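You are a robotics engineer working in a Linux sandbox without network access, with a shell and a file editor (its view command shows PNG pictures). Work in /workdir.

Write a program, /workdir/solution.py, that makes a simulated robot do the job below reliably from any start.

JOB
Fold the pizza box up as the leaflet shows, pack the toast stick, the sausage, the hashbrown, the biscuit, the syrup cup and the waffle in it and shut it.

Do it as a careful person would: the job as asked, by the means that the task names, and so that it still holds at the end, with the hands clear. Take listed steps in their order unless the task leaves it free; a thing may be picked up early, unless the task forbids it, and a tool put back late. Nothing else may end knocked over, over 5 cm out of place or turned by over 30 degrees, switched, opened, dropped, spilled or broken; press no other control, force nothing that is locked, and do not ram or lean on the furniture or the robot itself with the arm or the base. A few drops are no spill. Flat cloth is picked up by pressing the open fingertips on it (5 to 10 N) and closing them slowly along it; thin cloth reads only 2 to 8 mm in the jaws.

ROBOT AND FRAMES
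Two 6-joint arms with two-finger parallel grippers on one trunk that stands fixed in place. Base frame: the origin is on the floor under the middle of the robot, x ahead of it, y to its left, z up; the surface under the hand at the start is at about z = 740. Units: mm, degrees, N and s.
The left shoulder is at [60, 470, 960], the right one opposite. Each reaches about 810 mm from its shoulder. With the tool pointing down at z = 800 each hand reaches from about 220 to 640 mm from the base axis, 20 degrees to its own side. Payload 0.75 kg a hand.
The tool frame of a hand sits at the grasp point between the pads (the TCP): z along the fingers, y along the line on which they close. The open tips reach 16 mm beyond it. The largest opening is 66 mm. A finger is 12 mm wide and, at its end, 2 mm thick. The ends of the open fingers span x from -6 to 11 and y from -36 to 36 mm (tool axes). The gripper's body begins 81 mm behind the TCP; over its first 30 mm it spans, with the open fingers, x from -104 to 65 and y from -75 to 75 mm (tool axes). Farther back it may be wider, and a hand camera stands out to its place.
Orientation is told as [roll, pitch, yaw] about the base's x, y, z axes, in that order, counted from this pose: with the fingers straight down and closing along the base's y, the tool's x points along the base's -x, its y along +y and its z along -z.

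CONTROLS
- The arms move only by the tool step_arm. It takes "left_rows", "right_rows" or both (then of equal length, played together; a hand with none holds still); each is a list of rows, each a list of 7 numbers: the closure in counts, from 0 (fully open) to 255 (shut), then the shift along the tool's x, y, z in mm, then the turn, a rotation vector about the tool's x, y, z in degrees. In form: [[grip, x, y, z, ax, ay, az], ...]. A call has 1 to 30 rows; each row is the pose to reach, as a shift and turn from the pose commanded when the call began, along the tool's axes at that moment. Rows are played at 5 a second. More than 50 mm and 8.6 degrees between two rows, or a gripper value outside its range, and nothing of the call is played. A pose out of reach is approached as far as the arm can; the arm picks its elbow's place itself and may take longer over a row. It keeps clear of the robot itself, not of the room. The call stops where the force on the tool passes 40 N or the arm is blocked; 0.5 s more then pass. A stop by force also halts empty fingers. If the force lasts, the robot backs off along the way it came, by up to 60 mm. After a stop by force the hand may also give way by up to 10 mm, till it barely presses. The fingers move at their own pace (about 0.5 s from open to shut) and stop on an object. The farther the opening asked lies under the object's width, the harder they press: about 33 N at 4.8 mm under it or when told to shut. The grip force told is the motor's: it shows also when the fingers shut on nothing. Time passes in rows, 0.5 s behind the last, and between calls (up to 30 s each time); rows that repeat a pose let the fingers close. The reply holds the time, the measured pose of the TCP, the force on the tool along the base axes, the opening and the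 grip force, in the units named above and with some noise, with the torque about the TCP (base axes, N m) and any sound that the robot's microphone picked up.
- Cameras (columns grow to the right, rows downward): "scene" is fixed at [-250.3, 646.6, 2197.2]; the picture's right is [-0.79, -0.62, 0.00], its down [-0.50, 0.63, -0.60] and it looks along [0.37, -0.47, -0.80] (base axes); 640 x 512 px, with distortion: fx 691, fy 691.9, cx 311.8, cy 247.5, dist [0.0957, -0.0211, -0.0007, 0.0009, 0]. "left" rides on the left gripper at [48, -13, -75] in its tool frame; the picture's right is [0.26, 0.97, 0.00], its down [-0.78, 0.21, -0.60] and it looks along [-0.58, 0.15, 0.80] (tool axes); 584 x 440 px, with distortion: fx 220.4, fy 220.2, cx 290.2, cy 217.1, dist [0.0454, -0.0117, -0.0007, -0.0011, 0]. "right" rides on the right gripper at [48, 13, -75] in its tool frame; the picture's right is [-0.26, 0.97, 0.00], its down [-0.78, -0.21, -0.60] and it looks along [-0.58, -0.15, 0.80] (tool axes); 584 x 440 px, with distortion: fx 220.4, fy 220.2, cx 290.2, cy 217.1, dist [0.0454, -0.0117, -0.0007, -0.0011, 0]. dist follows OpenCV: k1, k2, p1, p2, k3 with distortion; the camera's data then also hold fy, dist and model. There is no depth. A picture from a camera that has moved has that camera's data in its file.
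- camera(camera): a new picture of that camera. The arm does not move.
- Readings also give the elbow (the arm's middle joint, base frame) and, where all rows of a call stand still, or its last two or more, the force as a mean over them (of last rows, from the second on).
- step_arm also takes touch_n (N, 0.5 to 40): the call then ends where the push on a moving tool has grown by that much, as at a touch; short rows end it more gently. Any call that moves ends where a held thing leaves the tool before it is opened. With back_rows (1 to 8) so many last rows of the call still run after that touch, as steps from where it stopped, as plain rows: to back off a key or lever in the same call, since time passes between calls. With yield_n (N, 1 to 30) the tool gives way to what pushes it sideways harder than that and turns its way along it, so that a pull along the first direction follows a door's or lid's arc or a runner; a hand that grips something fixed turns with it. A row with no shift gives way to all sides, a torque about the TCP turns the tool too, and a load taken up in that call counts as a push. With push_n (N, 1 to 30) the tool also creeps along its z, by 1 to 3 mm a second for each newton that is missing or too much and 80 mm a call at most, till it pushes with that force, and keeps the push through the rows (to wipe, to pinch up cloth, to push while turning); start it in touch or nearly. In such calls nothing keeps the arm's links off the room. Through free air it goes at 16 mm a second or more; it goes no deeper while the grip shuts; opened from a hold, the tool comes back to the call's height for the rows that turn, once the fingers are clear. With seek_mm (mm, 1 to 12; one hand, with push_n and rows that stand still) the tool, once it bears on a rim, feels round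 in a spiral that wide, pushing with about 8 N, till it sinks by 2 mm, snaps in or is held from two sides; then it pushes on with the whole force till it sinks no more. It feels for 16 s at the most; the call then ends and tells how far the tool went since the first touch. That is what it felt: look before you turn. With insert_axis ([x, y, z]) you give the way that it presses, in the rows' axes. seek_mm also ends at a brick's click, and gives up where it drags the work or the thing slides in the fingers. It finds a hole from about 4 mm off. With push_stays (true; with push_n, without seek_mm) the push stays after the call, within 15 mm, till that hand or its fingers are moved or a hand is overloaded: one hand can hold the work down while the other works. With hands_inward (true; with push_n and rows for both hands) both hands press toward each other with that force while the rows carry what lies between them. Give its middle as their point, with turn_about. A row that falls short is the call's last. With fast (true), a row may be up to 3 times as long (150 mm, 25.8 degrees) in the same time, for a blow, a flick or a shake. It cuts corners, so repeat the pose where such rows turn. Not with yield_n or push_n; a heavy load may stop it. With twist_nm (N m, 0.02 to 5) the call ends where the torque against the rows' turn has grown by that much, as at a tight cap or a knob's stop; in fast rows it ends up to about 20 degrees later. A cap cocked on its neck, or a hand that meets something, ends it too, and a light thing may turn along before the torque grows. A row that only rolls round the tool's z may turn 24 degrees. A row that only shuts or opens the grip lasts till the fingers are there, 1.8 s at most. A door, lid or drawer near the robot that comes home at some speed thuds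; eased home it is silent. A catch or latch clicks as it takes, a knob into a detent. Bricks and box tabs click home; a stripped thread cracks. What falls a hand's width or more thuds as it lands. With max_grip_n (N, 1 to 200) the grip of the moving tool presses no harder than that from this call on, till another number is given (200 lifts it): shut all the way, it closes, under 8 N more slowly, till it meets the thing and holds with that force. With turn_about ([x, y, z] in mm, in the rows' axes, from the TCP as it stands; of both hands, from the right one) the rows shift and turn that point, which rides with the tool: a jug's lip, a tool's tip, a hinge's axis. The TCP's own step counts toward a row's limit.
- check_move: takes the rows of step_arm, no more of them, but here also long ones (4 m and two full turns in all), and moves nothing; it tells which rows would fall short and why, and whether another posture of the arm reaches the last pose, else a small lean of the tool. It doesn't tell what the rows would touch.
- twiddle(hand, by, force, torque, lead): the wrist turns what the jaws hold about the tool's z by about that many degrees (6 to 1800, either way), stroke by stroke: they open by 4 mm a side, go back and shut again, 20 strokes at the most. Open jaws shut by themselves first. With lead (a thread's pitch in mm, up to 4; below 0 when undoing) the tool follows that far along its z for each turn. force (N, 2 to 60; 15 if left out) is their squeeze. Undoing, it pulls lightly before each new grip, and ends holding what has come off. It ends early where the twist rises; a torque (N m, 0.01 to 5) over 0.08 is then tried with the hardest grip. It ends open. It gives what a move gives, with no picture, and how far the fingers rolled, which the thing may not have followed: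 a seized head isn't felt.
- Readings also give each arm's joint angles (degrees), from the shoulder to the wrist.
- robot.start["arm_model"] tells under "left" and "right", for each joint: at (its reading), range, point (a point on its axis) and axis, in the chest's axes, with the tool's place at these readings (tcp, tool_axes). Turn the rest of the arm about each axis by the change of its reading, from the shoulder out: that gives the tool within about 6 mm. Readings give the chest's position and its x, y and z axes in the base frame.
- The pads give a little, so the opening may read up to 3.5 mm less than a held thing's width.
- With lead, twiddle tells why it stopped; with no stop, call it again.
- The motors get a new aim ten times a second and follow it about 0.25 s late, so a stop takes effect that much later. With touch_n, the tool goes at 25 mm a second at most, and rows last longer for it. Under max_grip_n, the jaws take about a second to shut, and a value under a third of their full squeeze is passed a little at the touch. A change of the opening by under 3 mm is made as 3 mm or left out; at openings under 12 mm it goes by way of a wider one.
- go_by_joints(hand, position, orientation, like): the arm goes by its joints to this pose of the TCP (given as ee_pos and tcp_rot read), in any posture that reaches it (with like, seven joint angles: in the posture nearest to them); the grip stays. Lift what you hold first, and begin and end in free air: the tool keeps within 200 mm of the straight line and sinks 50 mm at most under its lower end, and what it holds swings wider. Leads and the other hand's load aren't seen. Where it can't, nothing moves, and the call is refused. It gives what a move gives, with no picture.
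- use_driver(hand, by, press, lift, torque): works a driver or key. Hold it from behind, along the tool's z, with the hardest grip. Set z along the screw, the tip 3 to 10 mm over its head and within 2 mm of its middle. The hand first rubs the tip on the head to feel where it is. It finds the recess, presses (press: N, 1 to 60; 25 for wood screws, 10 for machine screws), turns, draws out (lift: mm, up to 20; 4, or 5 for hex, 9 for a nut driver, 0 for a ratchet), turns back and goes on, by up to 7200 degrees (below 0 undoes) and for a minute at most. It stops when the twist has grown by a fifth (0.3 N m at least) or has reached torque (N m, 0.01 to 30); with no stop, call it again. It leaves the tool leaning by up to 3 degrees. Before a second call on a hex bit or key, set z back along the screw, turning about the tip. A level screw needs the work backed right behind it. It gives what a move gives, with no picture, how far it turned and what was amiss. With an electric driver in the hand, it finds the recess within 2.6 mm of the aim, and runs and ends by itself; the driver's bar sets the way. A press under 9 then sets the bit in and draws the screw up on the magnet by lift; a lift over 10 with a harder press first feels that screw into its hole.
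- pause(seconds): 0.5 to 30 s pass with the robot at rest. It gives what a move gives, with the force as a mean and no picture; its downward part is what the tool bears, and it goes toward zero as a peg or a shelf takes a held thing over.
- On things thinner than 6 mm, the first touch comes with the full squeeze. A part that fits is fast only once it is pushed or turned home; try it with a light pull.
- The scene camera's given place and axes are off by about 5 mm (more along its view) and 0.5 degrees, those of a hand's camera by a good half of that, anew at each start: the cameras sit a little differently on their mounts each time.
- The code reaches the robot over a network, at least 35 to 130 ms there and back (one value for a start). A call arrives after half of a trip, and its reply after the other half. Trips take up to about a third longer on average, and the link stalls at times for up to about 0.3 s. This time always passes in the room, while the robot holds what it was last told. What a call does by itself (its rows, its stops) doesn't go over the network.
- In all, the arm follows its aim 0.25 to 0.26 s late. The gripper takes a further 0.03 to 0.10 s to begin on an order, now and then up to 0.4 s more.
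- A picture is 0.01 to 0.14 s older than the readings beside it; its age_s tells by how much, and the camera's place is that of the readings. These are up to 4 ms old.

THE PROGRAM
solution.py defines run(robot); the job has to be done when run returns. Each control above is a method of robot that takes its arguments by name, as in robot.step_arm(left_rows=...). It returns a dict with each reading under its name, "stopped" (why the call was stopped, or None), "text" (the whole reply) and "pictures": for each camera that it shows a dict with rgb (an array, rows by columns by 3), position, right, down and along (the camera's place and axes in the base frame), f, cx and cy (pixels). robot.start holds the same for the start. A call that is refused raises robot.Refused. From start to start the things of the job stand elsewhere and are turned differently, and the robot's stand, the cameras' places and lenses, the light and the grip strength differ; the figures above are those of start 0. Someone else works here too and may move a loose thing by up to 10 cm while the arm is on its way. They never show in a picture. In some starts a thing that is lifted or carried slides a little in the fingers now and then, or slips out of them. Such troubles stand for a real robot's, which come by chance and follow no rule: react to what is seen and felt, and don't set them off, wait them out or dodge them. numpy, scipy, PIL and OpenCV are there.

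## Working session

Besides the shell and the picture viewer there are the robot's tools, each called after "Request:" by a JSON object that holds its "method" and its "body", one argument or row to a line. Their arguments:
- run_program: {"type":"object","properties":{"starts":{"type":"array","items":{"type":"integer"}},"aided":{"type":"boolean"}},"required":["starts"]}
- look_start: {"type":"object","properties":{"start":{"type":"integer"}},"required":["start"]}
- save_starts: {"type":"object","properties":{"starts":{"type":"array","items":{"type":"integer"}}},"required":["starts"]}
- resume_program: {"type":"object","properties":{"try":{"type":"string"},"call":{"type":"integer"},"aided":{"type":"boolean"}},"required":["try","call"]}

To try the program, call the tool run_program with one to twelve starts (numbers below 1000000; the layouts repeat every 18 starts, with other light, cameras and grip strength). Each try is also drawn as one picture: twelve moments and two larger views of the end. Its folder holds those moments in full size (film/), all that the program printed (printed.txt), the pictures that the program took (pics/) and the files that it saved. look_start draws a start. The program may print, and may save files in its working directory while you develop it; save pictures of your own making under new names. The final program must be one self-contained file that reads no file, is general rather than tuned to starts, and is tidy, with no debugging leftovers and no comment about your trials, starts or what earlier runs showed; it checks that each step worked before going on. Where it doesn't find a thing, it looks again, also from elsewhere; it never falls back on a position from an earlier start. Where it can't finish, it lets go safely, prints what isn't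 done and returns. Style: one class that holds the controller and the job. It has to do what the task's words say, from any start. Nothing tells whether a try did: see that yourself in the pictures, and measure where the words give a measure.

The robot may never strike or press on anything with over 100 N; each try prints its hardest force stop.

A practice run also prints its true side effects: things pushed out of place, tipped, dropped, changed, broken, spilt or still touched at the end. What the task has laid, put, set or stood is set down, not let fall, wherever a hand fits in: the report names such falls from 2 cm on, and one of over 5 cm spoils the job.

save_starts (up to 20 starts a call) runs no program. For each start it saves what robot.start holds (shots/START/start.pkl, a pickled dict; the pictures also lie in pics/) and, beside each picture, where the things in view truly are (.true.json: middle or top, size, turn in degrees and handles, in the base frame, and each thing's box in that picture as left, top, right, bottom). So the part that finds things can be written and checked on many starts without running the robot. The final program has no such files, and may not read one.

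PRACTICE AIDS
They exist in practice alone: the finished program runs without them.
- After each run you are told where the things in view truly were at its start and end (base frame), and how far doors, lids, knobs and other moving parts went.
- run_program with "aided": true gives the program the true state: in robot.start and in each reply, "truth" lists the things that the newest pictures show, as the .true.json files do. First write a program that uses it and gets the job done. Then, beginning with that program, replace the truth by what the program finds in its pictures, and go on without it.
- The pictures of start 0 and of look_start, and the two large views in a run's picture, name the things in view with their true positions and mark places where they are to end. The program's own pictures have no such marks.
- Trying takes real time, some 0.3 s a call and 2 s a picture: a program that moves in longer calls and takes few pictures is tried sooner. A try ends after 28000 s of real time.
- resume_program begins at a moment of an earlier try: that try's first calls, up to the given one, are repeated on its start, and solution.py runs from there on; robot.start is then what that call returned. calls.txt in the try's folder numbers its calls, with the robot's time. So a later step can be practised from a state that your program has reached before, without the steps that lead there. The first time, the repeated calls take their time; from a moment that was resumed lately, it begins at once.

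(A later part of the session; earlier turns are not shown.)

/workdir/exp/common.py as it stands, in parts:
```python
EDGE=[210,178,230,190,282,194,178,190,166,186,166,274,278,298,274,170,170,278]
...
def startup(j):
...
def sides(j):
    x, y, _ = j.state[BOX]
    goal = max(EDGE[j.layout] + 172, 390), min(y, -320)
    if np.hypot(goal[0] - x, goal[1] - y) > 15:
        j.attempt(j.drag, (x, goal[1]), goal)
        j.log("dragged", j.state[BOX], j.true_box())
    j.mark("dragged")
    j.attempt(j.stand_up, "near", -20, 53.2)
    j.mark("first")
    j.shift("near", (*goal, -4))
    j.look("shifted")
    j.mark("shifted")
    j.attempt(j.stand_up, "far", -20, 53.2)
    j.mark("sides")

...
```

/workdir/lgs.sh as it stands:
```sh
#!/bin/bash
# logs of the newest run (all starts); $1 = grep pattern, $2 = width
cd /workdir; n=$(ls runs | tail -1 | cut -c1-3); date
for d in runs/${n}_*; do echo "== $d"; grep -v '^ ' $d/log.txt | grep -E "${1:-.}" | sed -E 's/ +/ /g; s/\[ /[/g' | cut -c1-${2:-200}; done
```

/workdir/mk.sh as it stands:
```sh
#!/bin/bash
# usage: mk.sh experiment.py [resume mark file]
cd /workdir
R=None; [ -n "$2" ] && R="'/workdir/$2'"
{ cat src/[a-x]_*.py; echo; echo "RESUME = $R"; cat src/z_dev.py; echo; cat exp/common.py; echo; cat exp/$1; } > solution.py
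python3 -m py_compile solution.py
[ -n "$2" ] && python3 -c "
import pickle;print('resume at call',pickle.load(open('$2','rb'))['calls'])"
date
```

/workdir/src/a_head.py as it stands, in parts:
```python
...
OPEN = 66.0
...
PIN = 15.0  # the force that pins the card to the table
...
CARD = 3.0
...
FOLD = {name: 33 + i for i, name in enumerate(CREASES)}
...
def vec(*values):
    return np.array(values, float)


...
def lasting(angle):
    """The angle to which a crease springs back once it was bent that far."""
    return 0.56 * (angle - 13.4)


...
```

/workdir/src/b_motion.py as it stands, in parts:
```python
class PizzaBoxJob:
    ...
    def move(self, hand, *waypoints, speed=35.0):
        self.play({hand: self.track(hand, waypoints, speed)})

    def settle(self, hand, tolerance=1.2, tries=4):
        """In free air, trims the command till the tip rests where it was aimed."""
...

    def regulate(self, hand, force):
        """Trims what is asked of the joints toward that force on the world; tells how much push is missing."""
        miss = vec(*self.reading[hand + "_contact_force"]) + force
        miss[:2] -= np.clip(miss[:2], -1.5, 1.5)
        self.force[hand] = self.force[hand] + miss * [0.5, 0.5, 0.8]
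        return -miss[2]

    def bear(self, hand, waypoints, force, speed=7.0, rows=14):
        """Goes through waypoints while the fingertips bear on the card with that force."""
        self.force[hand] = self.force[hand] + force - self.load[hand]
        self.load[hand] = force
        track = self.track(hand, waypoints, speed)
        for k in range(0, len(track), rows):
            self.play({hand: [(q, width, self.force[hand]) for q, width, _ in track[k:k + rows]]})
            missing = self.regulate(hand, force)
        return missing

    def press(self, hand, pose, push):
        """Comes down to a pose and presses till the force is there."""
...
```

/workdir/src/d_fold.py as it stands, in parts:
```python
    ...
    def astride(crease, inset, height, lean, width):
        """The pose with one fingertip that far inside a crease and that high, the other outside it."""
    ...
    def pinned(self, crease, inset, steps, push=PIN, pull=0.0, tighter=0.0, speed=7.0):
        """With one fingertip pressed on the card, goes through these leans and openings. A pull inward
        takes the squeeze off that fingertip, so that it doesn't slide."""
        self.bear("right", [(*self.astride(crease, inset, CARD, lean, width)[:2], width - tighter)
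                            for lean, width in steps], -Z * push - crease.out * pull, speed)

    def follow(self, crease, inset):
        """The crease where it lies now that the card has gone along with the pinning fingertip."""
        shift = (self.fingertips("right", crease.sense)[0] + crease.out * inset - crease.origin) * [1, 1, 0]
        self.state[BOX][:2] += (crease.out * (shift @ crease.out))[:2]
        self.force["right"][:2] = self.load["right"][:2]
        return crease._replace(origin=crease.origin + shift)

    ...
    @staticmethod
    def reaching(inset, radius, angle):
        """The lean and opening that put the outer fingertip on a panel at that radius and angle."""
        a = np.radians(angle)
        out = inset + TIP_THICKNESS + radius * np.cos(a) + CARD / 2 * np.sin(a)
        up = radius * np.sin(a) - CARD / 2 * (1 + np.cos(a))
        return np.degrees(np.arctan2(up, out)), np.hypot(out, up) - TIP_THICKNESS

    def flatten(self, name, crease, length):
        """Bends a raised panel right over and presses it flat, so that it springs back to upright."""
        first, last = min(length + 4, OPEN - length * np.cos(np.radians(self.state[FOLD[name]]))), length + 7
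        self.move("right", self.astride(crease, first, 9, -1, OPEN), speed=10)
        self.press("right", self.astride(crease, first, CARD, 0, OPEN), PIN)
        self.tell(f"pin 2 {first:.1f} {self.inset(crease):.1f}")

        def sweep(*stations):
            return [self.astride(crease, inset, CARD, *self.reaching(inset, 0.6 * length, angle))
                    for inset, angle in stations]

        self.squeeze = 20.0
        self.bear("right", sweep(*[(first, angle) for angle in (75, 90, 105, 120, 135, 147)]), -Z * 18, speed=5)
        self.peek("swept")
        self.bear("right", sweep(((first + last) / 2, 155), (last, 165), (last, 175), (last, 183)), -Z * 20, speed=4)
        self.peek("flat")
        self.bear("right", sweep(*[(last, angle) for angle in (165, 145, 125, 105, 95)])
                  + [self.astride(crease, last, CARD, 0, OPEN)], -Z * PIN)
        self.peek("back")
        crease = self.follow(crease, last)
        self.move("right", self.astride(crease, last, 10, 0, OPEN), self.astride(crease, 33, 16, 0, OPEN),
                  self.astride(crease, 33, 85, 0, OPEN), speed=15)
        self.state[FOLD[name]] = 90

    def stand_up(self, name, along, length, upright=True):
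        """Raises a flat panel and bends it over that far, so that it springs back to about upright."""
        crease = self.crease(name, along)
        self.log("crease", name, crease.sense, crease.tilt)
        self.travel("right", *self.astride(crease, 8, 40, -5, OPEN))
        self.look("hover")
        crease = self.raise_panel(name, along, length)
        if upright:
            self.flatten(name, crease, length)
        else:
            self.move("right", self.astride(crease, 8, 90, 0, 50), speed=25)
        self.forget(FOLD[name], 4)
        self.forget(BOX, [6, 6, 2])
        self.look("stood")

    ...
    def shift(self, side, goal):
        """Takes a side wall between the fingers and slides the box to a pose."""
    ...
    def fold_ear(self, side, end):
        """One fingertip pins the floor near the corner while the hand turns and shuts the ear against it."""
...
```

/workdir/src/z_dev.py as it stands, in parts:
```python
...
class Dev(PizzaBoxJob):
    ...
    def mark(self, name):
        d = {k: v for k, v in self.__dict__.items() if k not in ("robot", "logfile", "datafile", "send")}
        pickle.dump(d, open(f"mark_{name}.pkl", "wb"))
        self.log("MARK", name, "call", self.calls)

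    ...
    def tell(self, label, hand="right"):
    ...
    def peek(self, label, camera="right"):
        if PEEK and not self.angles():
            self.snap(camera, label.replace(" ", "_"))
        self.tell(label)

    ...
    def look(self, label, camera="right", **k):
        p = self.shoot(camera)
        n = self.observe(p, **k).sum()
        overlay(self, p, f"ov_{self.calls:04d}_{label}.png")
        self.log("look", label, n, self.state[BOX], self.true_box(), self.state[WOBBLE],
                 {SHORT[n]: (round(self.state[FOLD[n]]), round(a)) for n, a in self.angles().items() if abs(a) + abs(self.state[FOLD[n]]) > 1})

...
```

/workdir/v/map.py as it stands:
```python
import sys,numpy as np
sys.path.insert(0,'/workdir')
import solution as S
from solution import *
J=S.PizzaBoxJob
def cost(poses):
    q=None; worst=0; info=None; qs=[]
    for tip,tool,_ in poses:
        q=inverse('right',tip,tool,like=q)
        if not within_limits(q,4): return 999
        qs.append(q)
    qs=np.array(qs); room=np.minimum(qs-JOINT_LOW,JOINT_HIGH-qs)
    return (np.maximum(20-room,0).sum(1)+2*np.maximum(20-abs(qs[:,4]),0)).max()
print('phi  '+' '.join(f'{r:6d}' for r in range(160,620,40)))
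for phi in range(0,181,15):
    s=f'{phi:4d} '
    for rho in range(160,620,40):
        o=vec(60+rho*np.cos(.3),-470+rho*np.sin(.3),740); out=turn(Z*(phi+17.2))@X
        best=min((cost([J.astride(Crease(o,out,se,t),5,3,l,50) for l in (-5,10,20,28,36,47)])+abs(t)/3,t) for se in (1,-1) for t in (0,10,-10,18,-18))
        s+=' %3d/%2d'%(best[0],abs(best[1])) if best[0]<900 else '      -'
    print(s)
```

```bash
cd /workdir; python3 - <<'E'
import re
s=open('src/d_fold.py').read()
a=s.index('    def flatten(self'); b=s.index('    def stand_up(self')
s=s[:a]+'''    def flatten(self, name, crease, length):
        """Pins the card as far inside a raised panel as the jaws span, and bends the panel over toward the
        pinning finger. The panel then springs back less, so that the next pin can go farther in."""
        for _ in range(3):
            rest = np.radians(self.state[FOLD[name]])
            widest = min(length + 6, OPEN - length * np.cos(rest) - CARD / 2)
            self.move("right", self.astride(crease, widest + 2, 8, -1, OPEN), speed=8)
            self.settle("right")
            self.press("right", self.astride(crease, widest + 2, CARD, 0, OPEN), PIN)
            self.tell(f"pin again {widest:.1f} {self.inset(crease):.1f}")
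            inset = min(self.inset(crease), widest)
            crease = self.follow(crease, inset)

            def clearance(angle):
                a, lean = np.radians([angle, self.reaching(inset, angle)[0]])
                return inset + length * (np.cos(a) + np.sin(a) * np.tan(lean)) - CARD

            last = max(angle for angle in range(130, 181) if clearance(angle) >= 0)
            sweep = [self.reaching(inset, angle) for angle in np.linspace(85, last, 7)]
            self.squeeze = 25.0
            self.pinned(crease, inset, sweep[:4], PIN + 2, speed=6)
            self.pinned(crease, inset, sweep[4:], PIN + 7, speed=5)
            self.peek(f"swept {last}")
            self.pinned(crease, inset, sweep[-2::-1] + [(0, OPEN)], 12, speed=9)
            crease = self.follow(crease, inset)
            self.move("right", self.astride(crease, inset, 8, 0, OPEN), speed=6)
            self.state[FOLD[name]] = max(lasting(last), self.state[FOLD[name]])
            self.peek("back")
            if last > 174:
                break
        self.move("right", self.astride(crease, 35, 16, 0, OPEN), self.astride(crease, 35, 85, 0, OPEN), speed=20)

'''+s[b:]
s=s.replace('''    def reaching(inset, radius, angle):
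        """The lean and opening that put the outer fingertip on a panel at that radius and angle."""
        a = np.radians(angle)
''','''    def reaching(inset, angle):
        """The lean and opening that put the outer fingertip on a panel that stands at that angle."""
        a, radius = np.radians(angle), 0.7 * inset
''')
open('src/d_fold.py','w').write(s)
s=open('src/b_motion.py').read()
s=s.replace('''    def regulate(self, hand, force):
        """Trims what is asked of the joints toward that force on the world; tells how much push is missing."""
        miss = vec(*self.reading[hand + "_contact_force"]) + force
        miss[:2] -= np.clip(miss[:2], -1.5, 1.5)
        self.force[hand] = self.force[hand] + miss * [0.5, 0.5, 0.8]
''','''    def regulate(self, hand, force, most=9.0):
        """Trims what is asked of the joints toward that force on the world; tells how much push is missing."""
        miss = vec(*self.reading[hand + "_contact_force"]) + force
        miss[:2] -= np.clip(miss[:2], -1.5, 1.5)
        self.force[hand] = self.force[hand] + np.maximum(miss * [0.5, 0.5, 0.8], [-99, -99, -most])
''')
s=s.replace("missing = self.regulate(hand, force)","missing = self.regulate(hand, force, 3.0)")
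open('src/b_motion.py','w').write(s)
s=open('exp/common.py').read()
s=s.replace("goal = max(EDGE[j.layout] + 172, 390), min(y, -320)","goal = max(EDGE[j.layout] + 172, 425), min(y, -320)")
s=s.replace('j.shift("near", (*goal, -4))','j.shift("near", (max(EDGE[j.layout] + 105, 370), goal[1], -4))')
open('exp/common.py','w').write(s)
E
cat > exp/e9.py <<'E'
def experiment(j):
    startup(j)
    sides(j)
    for side in ("near", "far"):
        for end in ("front", "back"):
            j.fold_ear(side, end)
            j.look("ear")
    j.mark("ears")
E
./mk.sh e9.py; python3 v/map.py
```

```text
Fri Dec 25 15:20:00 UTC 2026
phi     160    200    240    280    320    360    400    440    480    520    560    600
   0       -      -  17/18  11/18   6/18   6/18   6/18   6/18   9/18  15/10      -      -
  15   19/18  15/18  10/18   6/18   3/10   3/10   3/10   3/10   6/10  15/10      -      -
  30   13/18   8/18   5/10   3/10   3/10   3/10   3/10   0/ 0   0/ 0   8/ 0  18/10      -
  45    7/18   4/10   3/10   2/ 0   0/ 0   0/ 0   0/ 0   0/ 0   0/ 0   6/10  14/10      -
  60    6/18   3/10   1/ 0   0/ 0   0/ 0   0/ 0   0/ 0   0/ 0   0/ 0   3/10   9/18  18/18
  75    3/10   2/ 0   0/ 0   0/ 0   0/ 0   0/ 0   0/ 0   0/ 0   0/ 0   3/10   7/18  14/18
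  90    3/10   2/ 0   0/ 0   0/ 0   0/ 0   0/ 0   0/ 0   0/ 0   3/10   7/18  12/18  20/18
 105    3/10   3/10   0/ 0   0/ 0   0/ 0   0/ 0   0/ 0   3/10   7/18  13/18  20/18      -
 120    5/10   3/10   3/10   0/ 0   0/ 0   0/ 0   2/ 0   7/10  12/18  19/18      -      -
 135    6/18   3/10   3/10   0/ 0   0/ 0   0/ 0   5/ 0  12/18  19/18      -      -      -
 150    8/18   3/10   3/10   3/10   0/ 0   2/ 0   8/ 0  17/18      -      -      -      -
 165   12/18   6/18   3/10   3/10   0/ 0   4/ 0  12/10      -      -      -      -      -
 180   16/18   9/18   6/18   3/10   0/ 0   4/ 0  16/ 0      -      -      -      -      -
```

Request:
{"method": "run_program", "body": {
  "starts": [0,12,9],
  "aided": true
}}

```text
start 0: the program ran to its end; ended at 228 s after 137 calls; force stops 3, the hardest at 51 N; side effects: go box right side is still touched; picture: runs/039_start0/film.png
truly, at the start (base frame, mm): pizza box middle [385.0, -298.0, 741.0], turned 172.0 degrees; toast stick middle [312.0, 92.0, 762.0], turned -100.0 degrees; pizza box inside top [384.0, -300.0, 743.0], turned 172.0 degrees; sausage middle [373.0, 90.0, 762.0], turned -105.0 degrees; hashbrown middle [458.0, 108.0, 760.0], turned -14.0 degrees; biscuit middle [440.0, 20.0, 764.0], turned -102.0 degrees; syrup cup middle [552.0, 89.0, 763.0], turned -102.0 degrees; waffle middle [526.0, 3.0, 760.0], turned -99.0 degrees; serving board middle [425.0, 69.0, 746.0], turned -102.0 degrees; pizza box front wall middle [403.0, -171.0, 741.0], turned to -0.0 degrees (shut 90.0, open 0.0); pizza box wall top middle [408.0, -142.0, 741.0], turned to -0.0 degrees (shut 90.0, open 0.0); pizza box inner wall middle [412.0, -113.0, 741.0], turned to 0.0 degrees (shut 90.0, open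 0.0); pizza box right front ear middle [282.0, -154.0, 741.0], turned to -0.0 degrees (shut 90.0, open 0.0); pizza box right side middle [263.0, -280.0, 741.0], turned to 0.0 degrees (shut 90.0, open 0.0); pizza box left front ear middle [525.0, -190.0, 741.0], turned to -0.0 degrees (shut 90.0, open 0.0); pizza box left side middle [506.0, -316.0, 741.0], turned to 0.0 degrees (shut 90.0, open 0.0)
truly, at the end (base frame, mm): pizza box middle [554.0, -316.0, 783.0], turned 180.0 degrees; toast stick middle [312.0, 92.0, 762.0], turned -100.0 degrees; pizza box inside top [555.0, -318.0, 785.0], turned 180.0 degrees; sausage middle [373.0, 90.0, 762.0], turned -105.0 degrees; hashbrown middle [458.0, 108.0, 760.0], turned -14.0 degrees; biscuit middle [440.0, 20.0, 764.0], turned -102.0 degrees; syrup cup middle [552.0, 89.0, 763.0], turned -102.0 degrees; waffle middle [526.0, 3.0, 760.0], turned -99.0 degrees; pizza box right side middle [473.0, -316.0, 835.0], turned to 98.8 degrees (shut 90.0, open 0.0); pizza box right back ear middle [473.0, -443.0, 835.0], turned to -0.1 degrees (shut 90.0, open 0.0); pizza box right front ear middle [473.0, -188.0, 835.0], turned to -1.1 degrees (shut 90.0, open 0.0); pizza box back wall middle [554.0, -444.0, 783.0], turned to -0.9 degrees (shut 90.0, open 0.0); pizza box front wall middle [555.0, -188.0, 784.0], turned to 0.6 degrees (shut 90.0, open 0.0); pizza box wall top middle [555.0, -158.0, 784.0], turned to -0.0 degrees (shut 90.0, open 0.0); pizza box left side middle [673.0, -316.0, 749.0], turned to 0.4 degrees (shut 90.0, open 0.0); pizza box inner wall middle [555.0, -128.0, 784.0], turned to -0.0 degrees (shut 90.0, open 0.0)
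truly, parts that move: pizza box front wall turns from 90 (shut) to 0 (open) degrees: -0 at the start, -0 to 0.8 on the way, 0.6 at the end; pizza box wall top turns from 90 (shut) to 0 (open) degrees: -0 at the start, -0.1 to -0 on the way, -0 at the end; pizza box inner wall turns from 90 (shut) to 0 (open) degrees: 0 at the start, -0.1 to 0 on the way, -0 at the end; pizza box right front ear turns from 90 (shut) to 0 (open) degrees: -0 at the start, -13 to -0 on the way, -1.1 at the end; pizza box right side turns from 90 (shut) to 0 (open) degrees: 0 at the start, 0 to 143.3 on the way, 98.8 at the end; pizza box left front ear turns from 90 (shut) to 0 (open) degrees: -0 at the start, -0 to -0 on the way, -0 at the end; pizza box left side turns from 90 (shut) to 0 (open) degrees: 0 at the start, 0 to 0.5 on the way, 0.4 at the end; pizza box lid flap turns from 90 (shut) to 0 (open) degrees: 0 at the start, 0 to 0 on the way, 0 at the end
on the tool passed its limit at 51 N (the readings are from after the stop); the commanded pose is now the measured one

start 12: the program ran to its end; ended at 236 s after 144 calls; force stops 1, the hardest at 48 N; side effects: none; picture: runs/039_start12/film.png
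truly, at the start (base frame, mm): pizza box middle [543.0, -251.0, 741.0], turned -175.0 degrees; toast stick middle [453.0, 91.0, 762.0], turned -35.0 degrees; pizza box inside top [543.0, -253.0, 743.0], turned -175.0 degrees; sausage middle [481.0, 145.0, 762.0], turned -40.0 degrees; hashbrown middle [501.0, 230.0, 760.0], turned 51.0 degrees; biscuit middle [573.0, 176.0, 764.0], turned -37.0 degrees; syrup cup middle [558.0, 306.0, 763.0], turned -37.0 degrees; waffle middle [625.0, 246.0, 760.0], turned -34.0 degrees; pizza box right front ear middle [410.0, -134.0, 741.0], turned to -0.0 degrees (shut 90.0, open 0.0); serving board middle [522.0, 183.0, 746.0], turned -37.0 degrees; pizza box inner wall middle [528.0, -64.0, 741.0], turned to -0.0 degrees (shut 90.0, open 0.0); pizza box wall top middle [531.0, -94.0, 741.0], turned to -0.0 degrees (shut 90.0, open 0.0); pizza box front wall middle [533.0, -123.0, 741.0], turned to -0.0 degrees (shut 90.0, open 0.0); pizza box right side middle [420.0, -261.0, 741.0], turned to 0.0 degrees (shut 90.0, open 0.0); pizza box left front ear middle [656.0, -114.0, 741.0], turned to -0.0 degrees (shut 90.0, open 0.0); pizza box right back ear middle [431.0, -388.0, 741.0], turned to 0.0 degrees (shut 90.0, open 0.0)
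truly, at the end (base frame, mm): pizza box middle [559.0, -306.0, 741.0], turned 180.0 degrees; toast stick middle [453.0, 91.0, 762.0], turned -35.0 degrees; pizza box inside top [559.0, -307.0, 743.0], turned 180.0 degrees; sausage middle [481.0, 145.0, 762.0], turned -40.0 degrees; hashbrown middle [501.0, 230.0, 760.0], turned 51.0 degrees; biscuit middle [573.0, 176.0, 764.0], turned -37.0 degrees; syrup cup middle [558.0, 306.0, 763.0], turned -37.0 degrees; waffle middle [625.0, 246.0, 760.0], turned -34.0 degrees; pizza box right side middle [459.0, -305.0, 768.0], turned to 81.6 degrees (shut 90.0, open 0.0); pizza box back wall middle [558.0, -434.0, 742.0], turned to 0.0 degrees (shut 90.0, open 0.0); pizza box right front ear middle [460.0, -177.0, 768.0], turned to -0.3 degrees (shut 90.0, open 0.0); pizza box front wall middle [560.0, -177.0, 742.0], turned to 0.1 degrees (shut 90.0, open 0.0); pizza box left side middle [682.0, -307.0, 742.0], turned to 0.5 degrees (shut 90.0, open 0.0); pizza box wall top middle [560.0, -148.0, 742.0], turned to -0.1 degrees (shut 90.0, open 0.0); pizza box left back ear middle [681.0, -434.0, 742.0], turned to 0.2 degrees (shut 90.0, open 0.0); pizza box right lid wing middle [444.0, -560.0, 742.0], turned to 0.2 degrees (shut 90.0, open 0.0)
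truly, parts that move: pizza box right front ear turns from 90 (shut) to 0 (open) degrees: -0 at the start, -10.6 to -0 on the way, -0.3 at the end; pizza box inner wall turns from 90 (shut) to 0 (open) degrees: -0 at the start, -0.1 to -0 on the way, -0.1 at the end; pizza box wall top turns from 90 (shut) to 0 (open) degrees: -0 at the start, -0.1 to -0 on the way, -0.1 at the end; pizza box front wall turns from 90 (shut) to 0 (open) degrees: -0 at the start, -0 to 0.3 on the way, 0.1 at the end; pizza box right side turns from 90 (shut) to 0 (open) degrees: 0 at the start, 0 to 142.3 on the way, 81.6 at the end; pizza box left front ear turns from 90 (shut) to 0 (open) degrees: -0 at the start, -0 to -0 on the way, -0 at the end; pizza box right back ear turns from 90 (shut) to 0 (open) degrees: 0 at the start, -10.7 to 0.2 on the way, -0.2 at the end; pizza box right lid wing turns from 90 (shut) to 0 (open) degrees: 0 at the start, 0 to 0.2 on the way, 0.2 at the end
ailed(f"the {hand} hand can't reach {np.round(tip)}")
<run_path>.Failed: the right hand can't reach [ 493. -325.  759.]

start 9: the program ran to its end; ended at 142 s after 91 calls; force stops 2, the hardest at 54 N; side effects: none; picture: runs/039_start9/film.png
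truly, at the start (base frame, mm): pizza box middle [427.0, -320.0, 741.0], turned 157.0 degrees; toast stick middle [315.0, 9.0, 762.0], turned -4.0 degrees; pizza box inside top [427.0, -322.0, 743.0], turned 157.0 degrees; sausage middle [311.0, 70.0, 762.0], turned -9.0 degrees; hashbrown middle [285.0, 153.0, 760.0], turned 82.0 degrees; biscuit middle [374.0, 144.0, 764.0], turned -6.0 degrees; syrup cup middle [295.0, 248.0, 763.0], turned -6.0 degrees; waffle middle [384.0, 230.0, 760.0], turned -3.0 degrees; pizza box front wall middle [478.0, -202.0, 741.0], turned to -0.0 degrees (shut 90.0, open 0.0); pizza box wall top middle [490.0, -175.0, 741.0], turned to -0.0 degrees (shut 90.0, open 0.0); pizza box right side middle [314.0, -271.0, 741.0], turned to 0.0 degrees (shut 90.0, open 0.0); pizza box right front ear middle [365.0, -154.0, 741.0], turned to -0.0 degrees (shut 90.0, open 0.0); pizza box inner wall middle [502.0, -148.0, 741.0], turned to 0.0 degrees (shut 90.0, open 0.0); pizza box left side middle [540.0, -369.0, 741.0], turned to 0.0 degrees (shut 90.0, open 0.0); pizza box left front ear middle [591.0, -252.0, 741.0], turned to -0.0 degrees (shut 90.0, open 0.0); pizza box back wall middle [376.0, -438.0, 741.0], turned to -0.0 degrees (shut 90.0, open 0.0)
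truly, at the end (base frame, mm): pizza box middle [517.0, -365.0, 741.0], turned 165.0 degrees; toast stick middle [315.0, 9.0, 762.0], turned -4.0 degrees; pizza box inside top [517.0, -366.0, 743.0], turned 165.0 degrees; sausage middle [311.0, 70.0, 762.0], turned -9.0 degrees; hashbrown middle [285.0, 153.0, 760.0], turned 82.0 degrees; biscuit middle [374.0, 144.0, 764.0], turned -6.0 degrees; syrup cup middle [295.0, 248.0, 763.0], turned -6.0 degrees; waffle middle [384.0, 230.0, 760.0], turned -3.0 degrees; pizza box right side middle [418.0, -338.0, 768.0], turned to 77.6 degrees (shut 90.0, open 0.0); pizza box right front ear middle [451.0, -215.0, 767.0], turned to -1.3 degrees (shut 90.0, open 0.0); pizza box right back ear middle [384.0, -461.0, 767.0], turned to -1.3 degrees (shut 90.0, open 0.0); pizza box front wall middle [551.0, -241.0, 742.0], turned to 0.3 degrees (shut 90.0, open 0.0); pizza box back wall middle [483.0, -489.0, 741.0], turned to -0.0 degrees (shut 90.0, open 0.0); pizza box wall top middle [559.0, -212.0, 742.0], turned to 0.0 degrees (shut 90.0, open 0.0); pizza box inner wall middle [567.0, -184.0, 742.0], turned to 0.1 degrees (shut 90.0, open 0.0); pizza box left side middle [636.0, -397.0, 742.0], turned to 0.4 degrees (shut 90.0, open 0.0)
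truly, parts that move: pizza box front wall turns from 90 (shut) to 0 (open) degrees: -0 at the start, -0 to 0.7 on the way, 0.3 at the end; pizza box wall top turns from 90 (shut) to 0 (open) degrees: -0 at the start, -0.1 to -0 on the way, 0 at the end; pizza box right side turns from 90 (shut) to 0 (open) degrees: 0 at the start, 0 to 140.7 on the way, 77.6 at the end; pizza box right front ear turns from 90 (shut) to 0 (open) degrees: -0 at the start, -6.9 to -0 on the way, -1.3 at the end; pizza box inner wall turns from 90 (shut) to 0 (open) degrees: 0 at the start, 0 to 0.1 on the way, 0.1 at the end; pizza box left side turns from 90 (shut) to 0 (open) degrees: 0 at the start, 0 to 0.5 on the way, 0.4 at the end; pizza box left front ear turns from 90 (shut) to 0 (open) degrees: -0 at the start, -0 to -0 on the way, -0 at the end; pizza box back wall turns from 90 (shut) to 0 (open) degrees: -0 at the start, -0.8 to 0.3 on the way, -0 at the end
in raise_panel
    raise Failed("the jaws don't shut on the panel")
<run_path>.Failed: the jaws don't shut on the panel
```

```bash
cd /workdir; ./lgs.sh . 230 | grep -v ' obs ' | head -150
```

```text
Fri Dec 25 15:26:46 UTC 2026
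== runs/039_start0
[4 5s] blank 0.90506697 339 [381.7 -292.4 -8.8] [385. -298. -8.]
[15 24s] {'left': array([0., 0., 0.]), 'right': array([0.8, -1.2, -0.2])}
[15 24s] MARK cal call 15
[21 37s] dragged [424.1 -317.5 -8.8] [423. -315. -10.]
[21 37s] MARK dragged call 21
[21 37s] crease near 1 0
[23 41s] look hover 117 [424.1 -316.9 -10.4] [423. -315. -10.] [-0. 0. 0. -0.1 -0.1 0. ] {}
[29 49s] table 0.92 card 3.00 tip [-121.5 -20.1 3.9] err [-0.8 -0.1 0.9] w 66.0 gf 0.0 F [-0.2 -0.9 8.6] box (423, -315, 741, -10, 0) 
[30 50s] pinch 61.2 inset 4.9 tip [-117.5 -19.3 2.5] err [1.6 0.7 0.9] w 51.7 gf 0.5 F [-0.8 0.1 1.9] box (428, -317, 741, -10, 0) 
[31 53s] rolled 25 48.9 inset 6.4 tip [-112.9 -18.3 14.9] err [-2.2 1.7 0.6] w 50.3 gf 5.9 F [-6.3 -0.2 12.1] box (429, -317, 741, -10, 0) near=28
[33 56s] pinch 50.7 inset 7.6 tip [-114.1 -18.9 2.2] err [-0.3 0.3 0.3] w 50.5 gf 8.8 F [-4.6 -2.3 13.2] box (430, -317, 741, -11, 0) near=8
[34 59s] rolled 46.0 44.3 inset 9.4 tip [-104.3 -17.7 23. ] err [-0.4 1.4 2.4] w 49.5 gf 6.0 F [-7.7 -1.6 20.4] box (430, -317, 741, -10, 0) near=56
[36 62s] pinch 45.5 inset 7.0 tip [-111.9 -18.6 2.7] err [-0.7 0.3 0.7] w 44.9 gf 7.6 F [-3.4 -0.4 10.5] box (430, -317, 741, -10, 0) near=24
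[37 64s] closed inset 20.7 tip [-97.8 -16.7 2.7] err [-2.8 2.2 0. ] w 44.0 gf 13.7 F [-6.5 -1.6 18. ] box (444, -318, 741, -11, 0) near=25
[38 66s] shut inset 19.0 tip [-94.6 -14.5 7.4] err [-4.6 4.4 4.4] w 34.3 gf 32.4 F [-8.3 -2.2 25.1] box (450, -319, 741, -11, 0) near=31
[38 66s] RETRY stand_up ('near', -20, 53.2) the jaws don't shut on the panel
[41 69s] look again 61 [456. -321.4 -11.7] [450. -319. -11.] [-0. 0. -0. -0. -0. -0.] {'near': (0, 25)}
[41 69s] crease near 1 0
[43 71s] look hover 71 [455.7 -321.1 -11.7] [450. -319. -11.] [0.4 -0.1 -0.1 -0. -0. 0. ] {'near': (0, 25)}
[48 78s] table 0.98 card 2.84 tip [-120.2 -20.4 3.7] err [0.5 -0.4 0.7] w 65.8 gf 0.1 F [-1.5 -1.6 10.4] box (450, -319, 741, -11, 0) near=25
[49 80s] pinch 62.4 inset 6.8 tip [-116.5 -19.8 2.4] err [2. 0.2 0.8] w 53.7 gf 7.3 F [-2.3 0.7 10.1] box (451, -319, 741, -11, 0) near=26
[50 82s] rolled 25 50.6 inset 7.3 tip [-111.4 -19. 14.8] err [-1.2 1. 0.2] w 49.1 gf 6.4 F [-6.3 -0.3 15.6] box (452, -319, 741, -11, 0) near=59
[52 85s] pinch 52.7 inset 8.3 tip [-116.1 -19.2 2.3] err [-2.5 0.3 0.5] w 55.8 gf 9.1 F [-5.7 -1.5 15.8] box (454, -320, 741, -12, 0) near=21
[53 88s] rolled 46.0 49.4 inset 8.1 tip [-104.2 -19.3 21.7] err [0.2 0.2 -0.8] w 45.1 gf 4.3 F [-4.2 0.4 9.9] box (461, -322, 741, -12, 0) near=69
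[55 92s] pinch 50.8 inset 7.8 tip [-110.1 -20. 2.7] err [2.5 -0.1 0.7] w 43.0 gf 0.0 F [-1.2 1.1 12.1] box (461, -322, 741, -12, 0) near=36
[56 94s] NOTE ['stopped in row 7 (right hand): the held thing left the tool; the commanded pose is now the measured one']
[57 95s] closed inset 9.7 tip [-92.2 -19.9 3.5] err [2.1 0.1 0.8] w 10.9 gf 4.0 F [-2.2 0.3 10.8] box (463, -322, 741, -12, 0) near=72
[58 97s] shut inset 8.0 tip [-90.3 -20.4 3.5] err [-1.5 -0.4 0.5] w 3.6 gf 5.9 F [-4.4 -2. 14.4] box (461, -322, 741, -11, 0) near=80
[59 99s] leant tip [-94. -19.1 5.1] err [2. 1.3 -0.7] w 2.2 gf 33.0 F [-3.7 -0.6 6.9] box (461, -322, 742, -11, 0) near=129
[61 103s] raised tip [-113.5 -19.2 7.2] err [0. 1.1 -1.4] w 40.3 gf 0.1 F [1.4 1.7 -1.5] box (463, -323, 741, -11, 0) near=66
[63 106s] pin again 43.2 43.2 tip [-85.9 -21.6 3.7] err [-1.6 -1.4 0.7] w 65.3 gf 0.0 F [-4.5 -2.6 16.7] box (463, -323, 741, -11, 0) near=66
[65 110s] swept 160 tip [-67.5 -21.3 13.1] err [-6.4 0.2 4.3] w 21.4 gf 9.8 F [-6.6 -3.7 26.8] box (464, -323, 741, -11, 0) NFE=-11 near=142 NBE=-11
[67 114s] back tip [-88.2 -23.1 7. ] err [-1.9 -1.2 -1. ] w 66.0 gf 0.0 F [-0. 1. -0.9] box (464, -323, 741, -11, 0) near=76
[71 119s] pin again 57.2 57.6 tip [-71.7 -22.6 3.7] err [-1.3 -0.7 0.7] w 65.5 gf 0.0 F [-3. -2.3 16.8] box (465, -323, 741, -11, 0) near=76
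[73 124s] NOTE ['stops so far: 1, the hardest at 47 N', 'stopped in row 7 (right hand): the force on the tool passed its limit at 47 N (the readings are from after the stop); the commanded pose is now the measured one']
[74 125s] NOTE ['stops so far: 1, the hardest at 47 N']
[74 125s] RETRY stand_up ('near', -20, 53.2) the arm stopped short: stopped in row 7 (right hand): the force on the tool passed its limit at 47 N (the readings are from after the stop); the commanded pose is now the measured one
[75 126s] NOTE ['stops so far: 1, the hardest at 47 N']
[76 128s] NOTE ['stops so far: 1, the hardest at 47 N']
[77 128s] look again 63 [494.3 -322.9 -4.1] [497. -324. -4.] [-0. 0. 0. 0. 0. 0.] {'NFE': (0, -1), 'near': (82, 78), 'NBE': (0, -1)}
[77 128s] crease near 1 0
[78 130s] NOTE ['stops so far: 1, the hardest at 47 N']
[79 130s] look hover 33 [494.3 -323. -4.1] [497. -324. -4.] [0. 0. 0.1 0. -0. 0. ] {'NFE': (0, -1), 'near': (82, 78), 'NBE': (0, -1)}
[80 132s] NOTE ['stops so far: 1, the hardest at 47 N']
[81 134s] NOTE ['stops so far: 1, the hardest at 47 N']
[82 135s] NOTE ['stops so far: 1, the hardest at 47 N']
[83 136s] NOTE ['stops so far: 1, the hardest at 47 N']
[84 138s] NOTE ['stops so far: 1, the hardest at 47 N']
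[84 138s] table 1.17 card 2.89 tip [-120.3 -20.6 4. ] err [0.4 -0.6 1. ] w 65.5 gf 0.0 F [-2.2 -1.3 11.2] box (497, -324, 741, -4, 0) NFE=-1 near=78 NBE=-1
[85 139s] NOTE ['stops so far: 1, the hardest at 47 N']
[85 139s] pinch 62.2 inset 7.9 tip [-114.9 -20.4 2.3] err [3.6 -0.4 0.7] w 52.7 gf 0.0 F [-0.4 0.2 7.2] box (495, -324, 741, -3, 0) NFE=-1 near=78 NBE=-1
[86 141s] NOTE ['stops so far: 1, the hardest at 47 N']
[86 141s] rolled 25 49.6 inset 6.3 tip [-108.5 -20.1 13. ] err [1.5 -0.1 -1.4] w 40.1 gf 0.2 F [-1.9 1.3 6.9] box (493, -323, 741, -3, 0) NFE=-1 near=78 NBE=-1
[87 143s] NOTE ['stops so far: 1, the hardest at 47 N']
[88 145s] NOTE ['stops so far: 1, the hardest at 47 N']
[88 145s] pinch 51.7 inset 6.7 tip [-110.6 -20.9 2.6] err [2.8 -0.4 0.8] w 41.7 gf 0.5 F [0.8 2. 9.9] box (495, -324, 741, -3, 0) NFE=-1 near=78 NBE=-1
[89 147s] NOTE ['stops so far: 1, the hardest at 47 N']
[89 147s] closed inset 5.4 tip [-95.7 -20.5 3.3] err [-1.1 0. 0.6] w 9.2 gf 0.1 F [-7.8 -1.8 22.7] box (494, -323, 741, -3, 0) NFE=-1 near=79 NBE=-1
[90 148s] NOTE ['stops so far: 1, the hardest at 47 N']
[90 148s] shut inset 4.3 tip [-93.4 -20. 3.7] err [-4.4 0.6 0.8] w 2.4 gf 33.1 F [-4.4 -1.5 8.8] box (496, -323, 741, -3, 0) NFE=-1 near=91 NBE=-1
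[91 151s] NOTE ['stops so far: 1, the hardest at 47 N']
[91 151s] leant tip [-94.2 -18.9 5.4] err [1.8 1. -0.4] w 2.0 gf 32.9 F [-4.6 -0.9 4.1] box (497, -323, 742, -4, 0) NFE=-1 near=130 NBE=-1
[92 153s] NOTE ['stops so far: 1, the hardest at 47 N']
[93 155s] NOTE ['stops so far: 1, the hardest at 47 N']
[93 155s] raised tip [-113.6 -18.9 8.4] err [-0.1 1. -0.2] w 40.5 gf 0.0 F [1.4 0. -1.3] box (498, -324, 742, -4, 0) NFE=-1 near=78 NBE=-1
[94 156s] NOTE ['stops so far: 1, the hardest at 47 N']
[95 158s] NOTE ['stops so far: 1, the hardest at 47 N']
[96 159s] NOTE ['stops so far: 1, the hardest at 47 N']
[97 160s] NOTE ['stops so far: 1, the hardest at 47 N']
[97 160s] pin again 43.2 42.9 tip [-86.2 -20.4 3.8] err [-1.9 -0.5 0.8] w 65.1 gf 0.1 F [-2.1 -1.6 15.4] box (498, -324, 741, -4, 0) NFE=-1 near=78 NBE=-1
[98 162s] NOTE ['stops so far: 1, the hardest at 47 N']
[99 164s] NOTE ['stops so far: 1, the hardest at 47 N']
[99 164s] swept 160 tip [-66.4 -19.1 12.8] err [-5. 1.5 4.1] w 20.2 gf 7.6 F [-7.4 -1.9 24.5] box (501, -323, 741, -4, 0) NFE=-10 near=142 NBE=-11
[100 167s] NOTE ['stops so far: 1, the hardest at 47 N']
[101 169s] NOTE ['stops so far: 1, the hardest at 47 N']
[101 169s] back tip [-87.9 -19.7 7.6] err [-1.2 -0.4 -0.4] w 65.8 gf 0.0 F [-0.3 -0.3 -0.5] box (501, -323, 741, -4, 0) NFE=-1 near=80 NBE=-1
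[102 170s] NOTE ['stops so far: 1, the hardest at 47 N']
[103 172s] NOTE ['stops so far: 1, the hardest at 47 N']
[103 172s] pin again 57.2 57.1 tip [-72. -19.8 3.7] err [-1.7 -0.6 0.7] w 65.1 gf 0.0 F [-3.2 -2. 14. ] box (501, -323, 741, -4, 0) NFE=-1 near=80 NBE=-1
[104 175s] NOTE ['stops so far: 1, the hardest at 47 N']
[105 176s] NOTE ['stops so far: 2, the hardest at 51 N', 'stopped in row 8 (right hand): the force on the tool passed its limit at 51 N (the readings are from after the stop); the commanded pose is now the measured one']
[106 177s] NOTE ['stops so far: 2, the hardest at 51 N']
[106 177s] RETRY stand_up ('near', -20, 53.2) the arm stopped short: stopped in row 8 (right hand): the force on the tool passed its limit at 51 N (the readings are from after the stop); the commanded pose is now the measured one
[107 178s] NOTE ['stops so far: 2, the hardest at 51 N']
[108 180s] NOTE ['stops so far: 2, the hardest at 51 N']
[109 180s] look again 13 [523.4 -310.9 0.4] [528. -323. -3.] [-0. 0. 0. 0. -0. -0.] {'near': (82, 94)}
[109 180s] crease near 1 0
[110 183s] NOTE ['stops so far: 2, the hardest at 51 N']
[111 183s] look hover 9 [523.5 -316.1 0.4] [521. -322. -3.] [0. 0.1 0.2 0.1 -0. 0. ] {'near': (82, 82)}
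[112 185s] NOTE ['stops so far: 2, the hardest at 51 N']
[113 186s] NOTE ['stops so far: 2, the hardest at 51 N']
[114 188s] NOTE ['stops so far: 2, the hardest at 51 N']
[115 189s] NOTE ['stops so far: 2, the hardest at 51 N']
[115 189s] table 1.17 card 2.69 tip [-121.5 -19.9 3.8] err [-0.8 0.1 0.8] w 65.1 gf 0.0 F [-3.1 -0.5 11.1] box (521, -322, 741, -3, 0) near=82
[116 190s] NOTE ['stops so far: 2, the hardest at 51 N']
[116 190s] pinch 60.8 inset 5.7 tip [-115.9 -20. 2.9] err [3.4 0. 1.1] w 50.2 gf 1.2 F [1.4 1.9 5.4] box (520, -322, 741, -3, 0) near=82
[117 192s] NOTE ['stops so far: 2, the hardest at 51 N']
[117 192s] pinch 49.2 inset 3.7 tip [-111.9 -20.2 2.9] err [1.6 -0.2 0.9] w 38.1 gf 0.1 F [-3. -1. 9.1] box (518, -322, 741, -3, 0) near=82
[118 194s] NOTE ['stops so far: 2, the hardest at 51 N']
[118 194s] closed inset 4.1 tip [-97.4 -19.8 3.7] err [-2.2 0.2 0.9] w 9.9 gf 7.8 F [-5.3 -0.9 17.3] box (518, -322, 741, -3, 0) near=88
[119 196s] NOTE ['stops so far: 2, the hardest at 51 N']
[119 196s] shut inset 3.8 tip [-93.9 -19.1 3.7] err [-3.4 0.9 0.7] w 2.4 gf 32.4 F [-5.9 -1. 9.1] box (524, -319, 741, -1, 0) near=90
[120 198s] NOTE ['stops so far: 2, the hardest at 51 N']
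[120 198s] leant tip [-93.9 -18.2 5.7] err [2.1 0.9 -0.1] w 2.0 gf 33.0 F [-6.7 -2. 5.6] box (525, -318, 742, -1, 0) near=129
[121 201s] NOTE ['stops so far: 2, the hardest at 51 N']
[122 203s] NOTE ['stops so far: 2, the hardest at 51 N']
[122 203s] raised tip [-113.7 -19.6 8.2] err [-0.2 0.2 -0.4] w 40.1 gf 0.1 F [2. 0.3 0.2] box (525, -318, 741, 0, 0) near=82
[123 204s] NOTE ['stops so far: 2, the hardest at 51 N']
[124 206s] NOTE ['stops so far: 2, the hardest at 51 N']
[124 206s] pin again 43.2 43.2 tip [-85.9 -19.2 4.1] err [-1.6 0.7 1.1] w 65.1 gf 0.1 F [-6.1 -2.1 15. ] box (525, -318, 741, 0, 0) near=82
[125 208s] NOTE ['stops so far: 2, the hardest at 51 N']
[126 210s] NOTE ['stops so far: 2, the hardest at 51 N']
[126 210s] swept 160 tip [-67.1 -18.6 14.3] err [-6. 0.5 5.6] w 21.2 gf 8.9 F [-7.2 -2.9 28.5] box (524, -318, 741, 0, 0) NFE=-13 near=143 NBE=-13
[127 213s] NOTE ['stops so far: 2, the hardest at 51 N']
[128 214s] NOTE ['stops so far: 2, the hardest at 51 N']
[128 214s] back tip [-87.2 -19.1 6.9] err [-0.9 -0.3 -1.1] w 65.5 gf 0.1 F [0.8 0.6 -1.2] box (526, -318, 741, 0, 0) NFE=-1 near=83 NBE=-1
[129 216s] NOTE ['stops so far: 2, the hardest at 51 N']
[130 217s] NOTE ['stops so far: 2, the hardest at 51 N']
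[131 218s] NOTE ['stops so far: 2, the hardest at 51 N']
[132 219s] NOTE ['stops so far: 2, the hardest at 51 N']
[132 219s] pin again 57.2 57.2 tip [-71.8 -18. 3.8] err [-1.5 0.7 0.8] w 65.1 gf 0.0 F [-4.5 -0.9 15.3] box (526, -318, 741, 0, 0) NFE=-1 near=83 NBE=-1
[133 222s] NOTE ['stops so far: 2, the hardest at 51 N']
[134 224s] NOTE ['stops so far: 3, the hardest at 51 N', 'stopped in row 7 (right hand): the force on the tool passed its limit at 51 N (the readings are from after the stop); the commanded pose is now the measured one']
[135 225s] NOTE ['stops so far: 3, the hardest at 51 N']
[135 225s] RETRY stand_up ('near', -20, 53.2) the arm stopped short: stopped in row 7 (right hand): the force on the tool passed its limit at 51 N (the readings are from after the stop); the commanded pose is now the measured one
[136 226s] NOTE ['stops so far: 3, the hardest at 51 N']
[137 228s] NOTE ['stops so far: 3, the hardest at 51 N']
[137 228s] Traceback (most recent call last):
<run_path>.Failed: the arm stopped short: stopped in row 7 (right hand): the force on the tool passed its limit at 51 N (the readings are from after the stop); the commanded pose is now the measured one
[137 228s] MARK end call 137
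== runs/039_start12
[4 6s] blank 0.9131729 363 [543.8 -240.5 4.2] [543. -251. 5.]
[15 26s] {'left': array([0., 0., 0.]), 'right': array([-0.9, 1.9, 5. ])}
[15 26s] MARK cal call 15
[22 44s] dragged [450.3 -320.4 4.4] [472. -309. 4.]
[22 44s] MARK dragged call 22
[22 44s] crease near 1 0
[24 48s] look hover 119 [465.9 -309.3 3.8] [472. -309. 4.] [0. 0. 0.3 0. -0.1 0. ] {}
[32 59s] table -0.17 card 2.62 tip [-121.4 -19.8 2.4] err [-0.7 0.2 -0.6] w 65.7 gf 0.0 F [-1.6 -0.9 16.5] box (472, -309, 741, 4, 0) 
[33 61s] pinch 61.2 inset 7.3 tip [-118.7 -19.9 1.1] err [0.4 0.1 -0.7] w 59.2 gf 8.7 F [-4.4 -0.7 15.1] box (472, -309, 741, 4, 0) 
[34 64s] rolled 25 57.4 inset 5.1 tip [-113.5 -19.6 13.7] err [1.1 0.4 -2.5] w 48.7 gf 0.0 F [-3.4 -0.4 2.7] box (475, -309, 741, 4, 0) near=9
[36 67s] pinch 58.2 inset 6.4 tip [-116.6 -20.5 1.3] err [1. -0.1 -0.5] w 53.0 gf 8.1 F [-1.4 2. 10.7] box (477, -309, 741, 4, 0) near=9
[37 70s] rolled 25 50.4 inset 6.7 tip [-113.1 -19.8 14. ] err [-1.7 0.6 -0.7] w 51.5 gf 8.9 F [-9.8 -1.6 17. ] box (478, -309, 741, 4, 0) near=38
[39 74s] pinch 52.0 inset 6.5 tip [-115.3 -20.4 1.5] err [-0.8 -0.1 -0.4] w 50.8 gf 9.1 F [-3.6 -0.3 12.5] box (478, -309, 741, 4, 0) near=14
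[40 76s] rolled 46.0 44.7 inset 7.5 tip [-105.7 -19.5 21.1] err [-1.6 0.8 0.4] w 48.0 gf 7.5 F [-11.3 -1.6 21.7] box (478, -309, 741, 4, 0) near=64
[42 80s] pinch 45.8 inset 6.9 tip [-111.2 -21.2 1.7] err [0.2 -0.3 -0.4] w 43.4 gf 8.6 F [-3. -0.2 13.5] box (476, -309, 741, 5, 0) near=30
[43 82s] closed inset 9.7 tip [-94.2 -20.6 2. ] err [0.8 0.2 -0.7] w 14.9 gf 8.9 F [1.4 1. 8.2] box (480, -309, 741, 4, 0) near=68
[44 83s] shut inset 6.0 tip [-92.2 -21. 2.3] err [-2.2 -0.1 -0.7] w 3.4 gf 5.9 F [-3. 1.2 8.9] box (475, -310, 741, 4, 0) near=81
```

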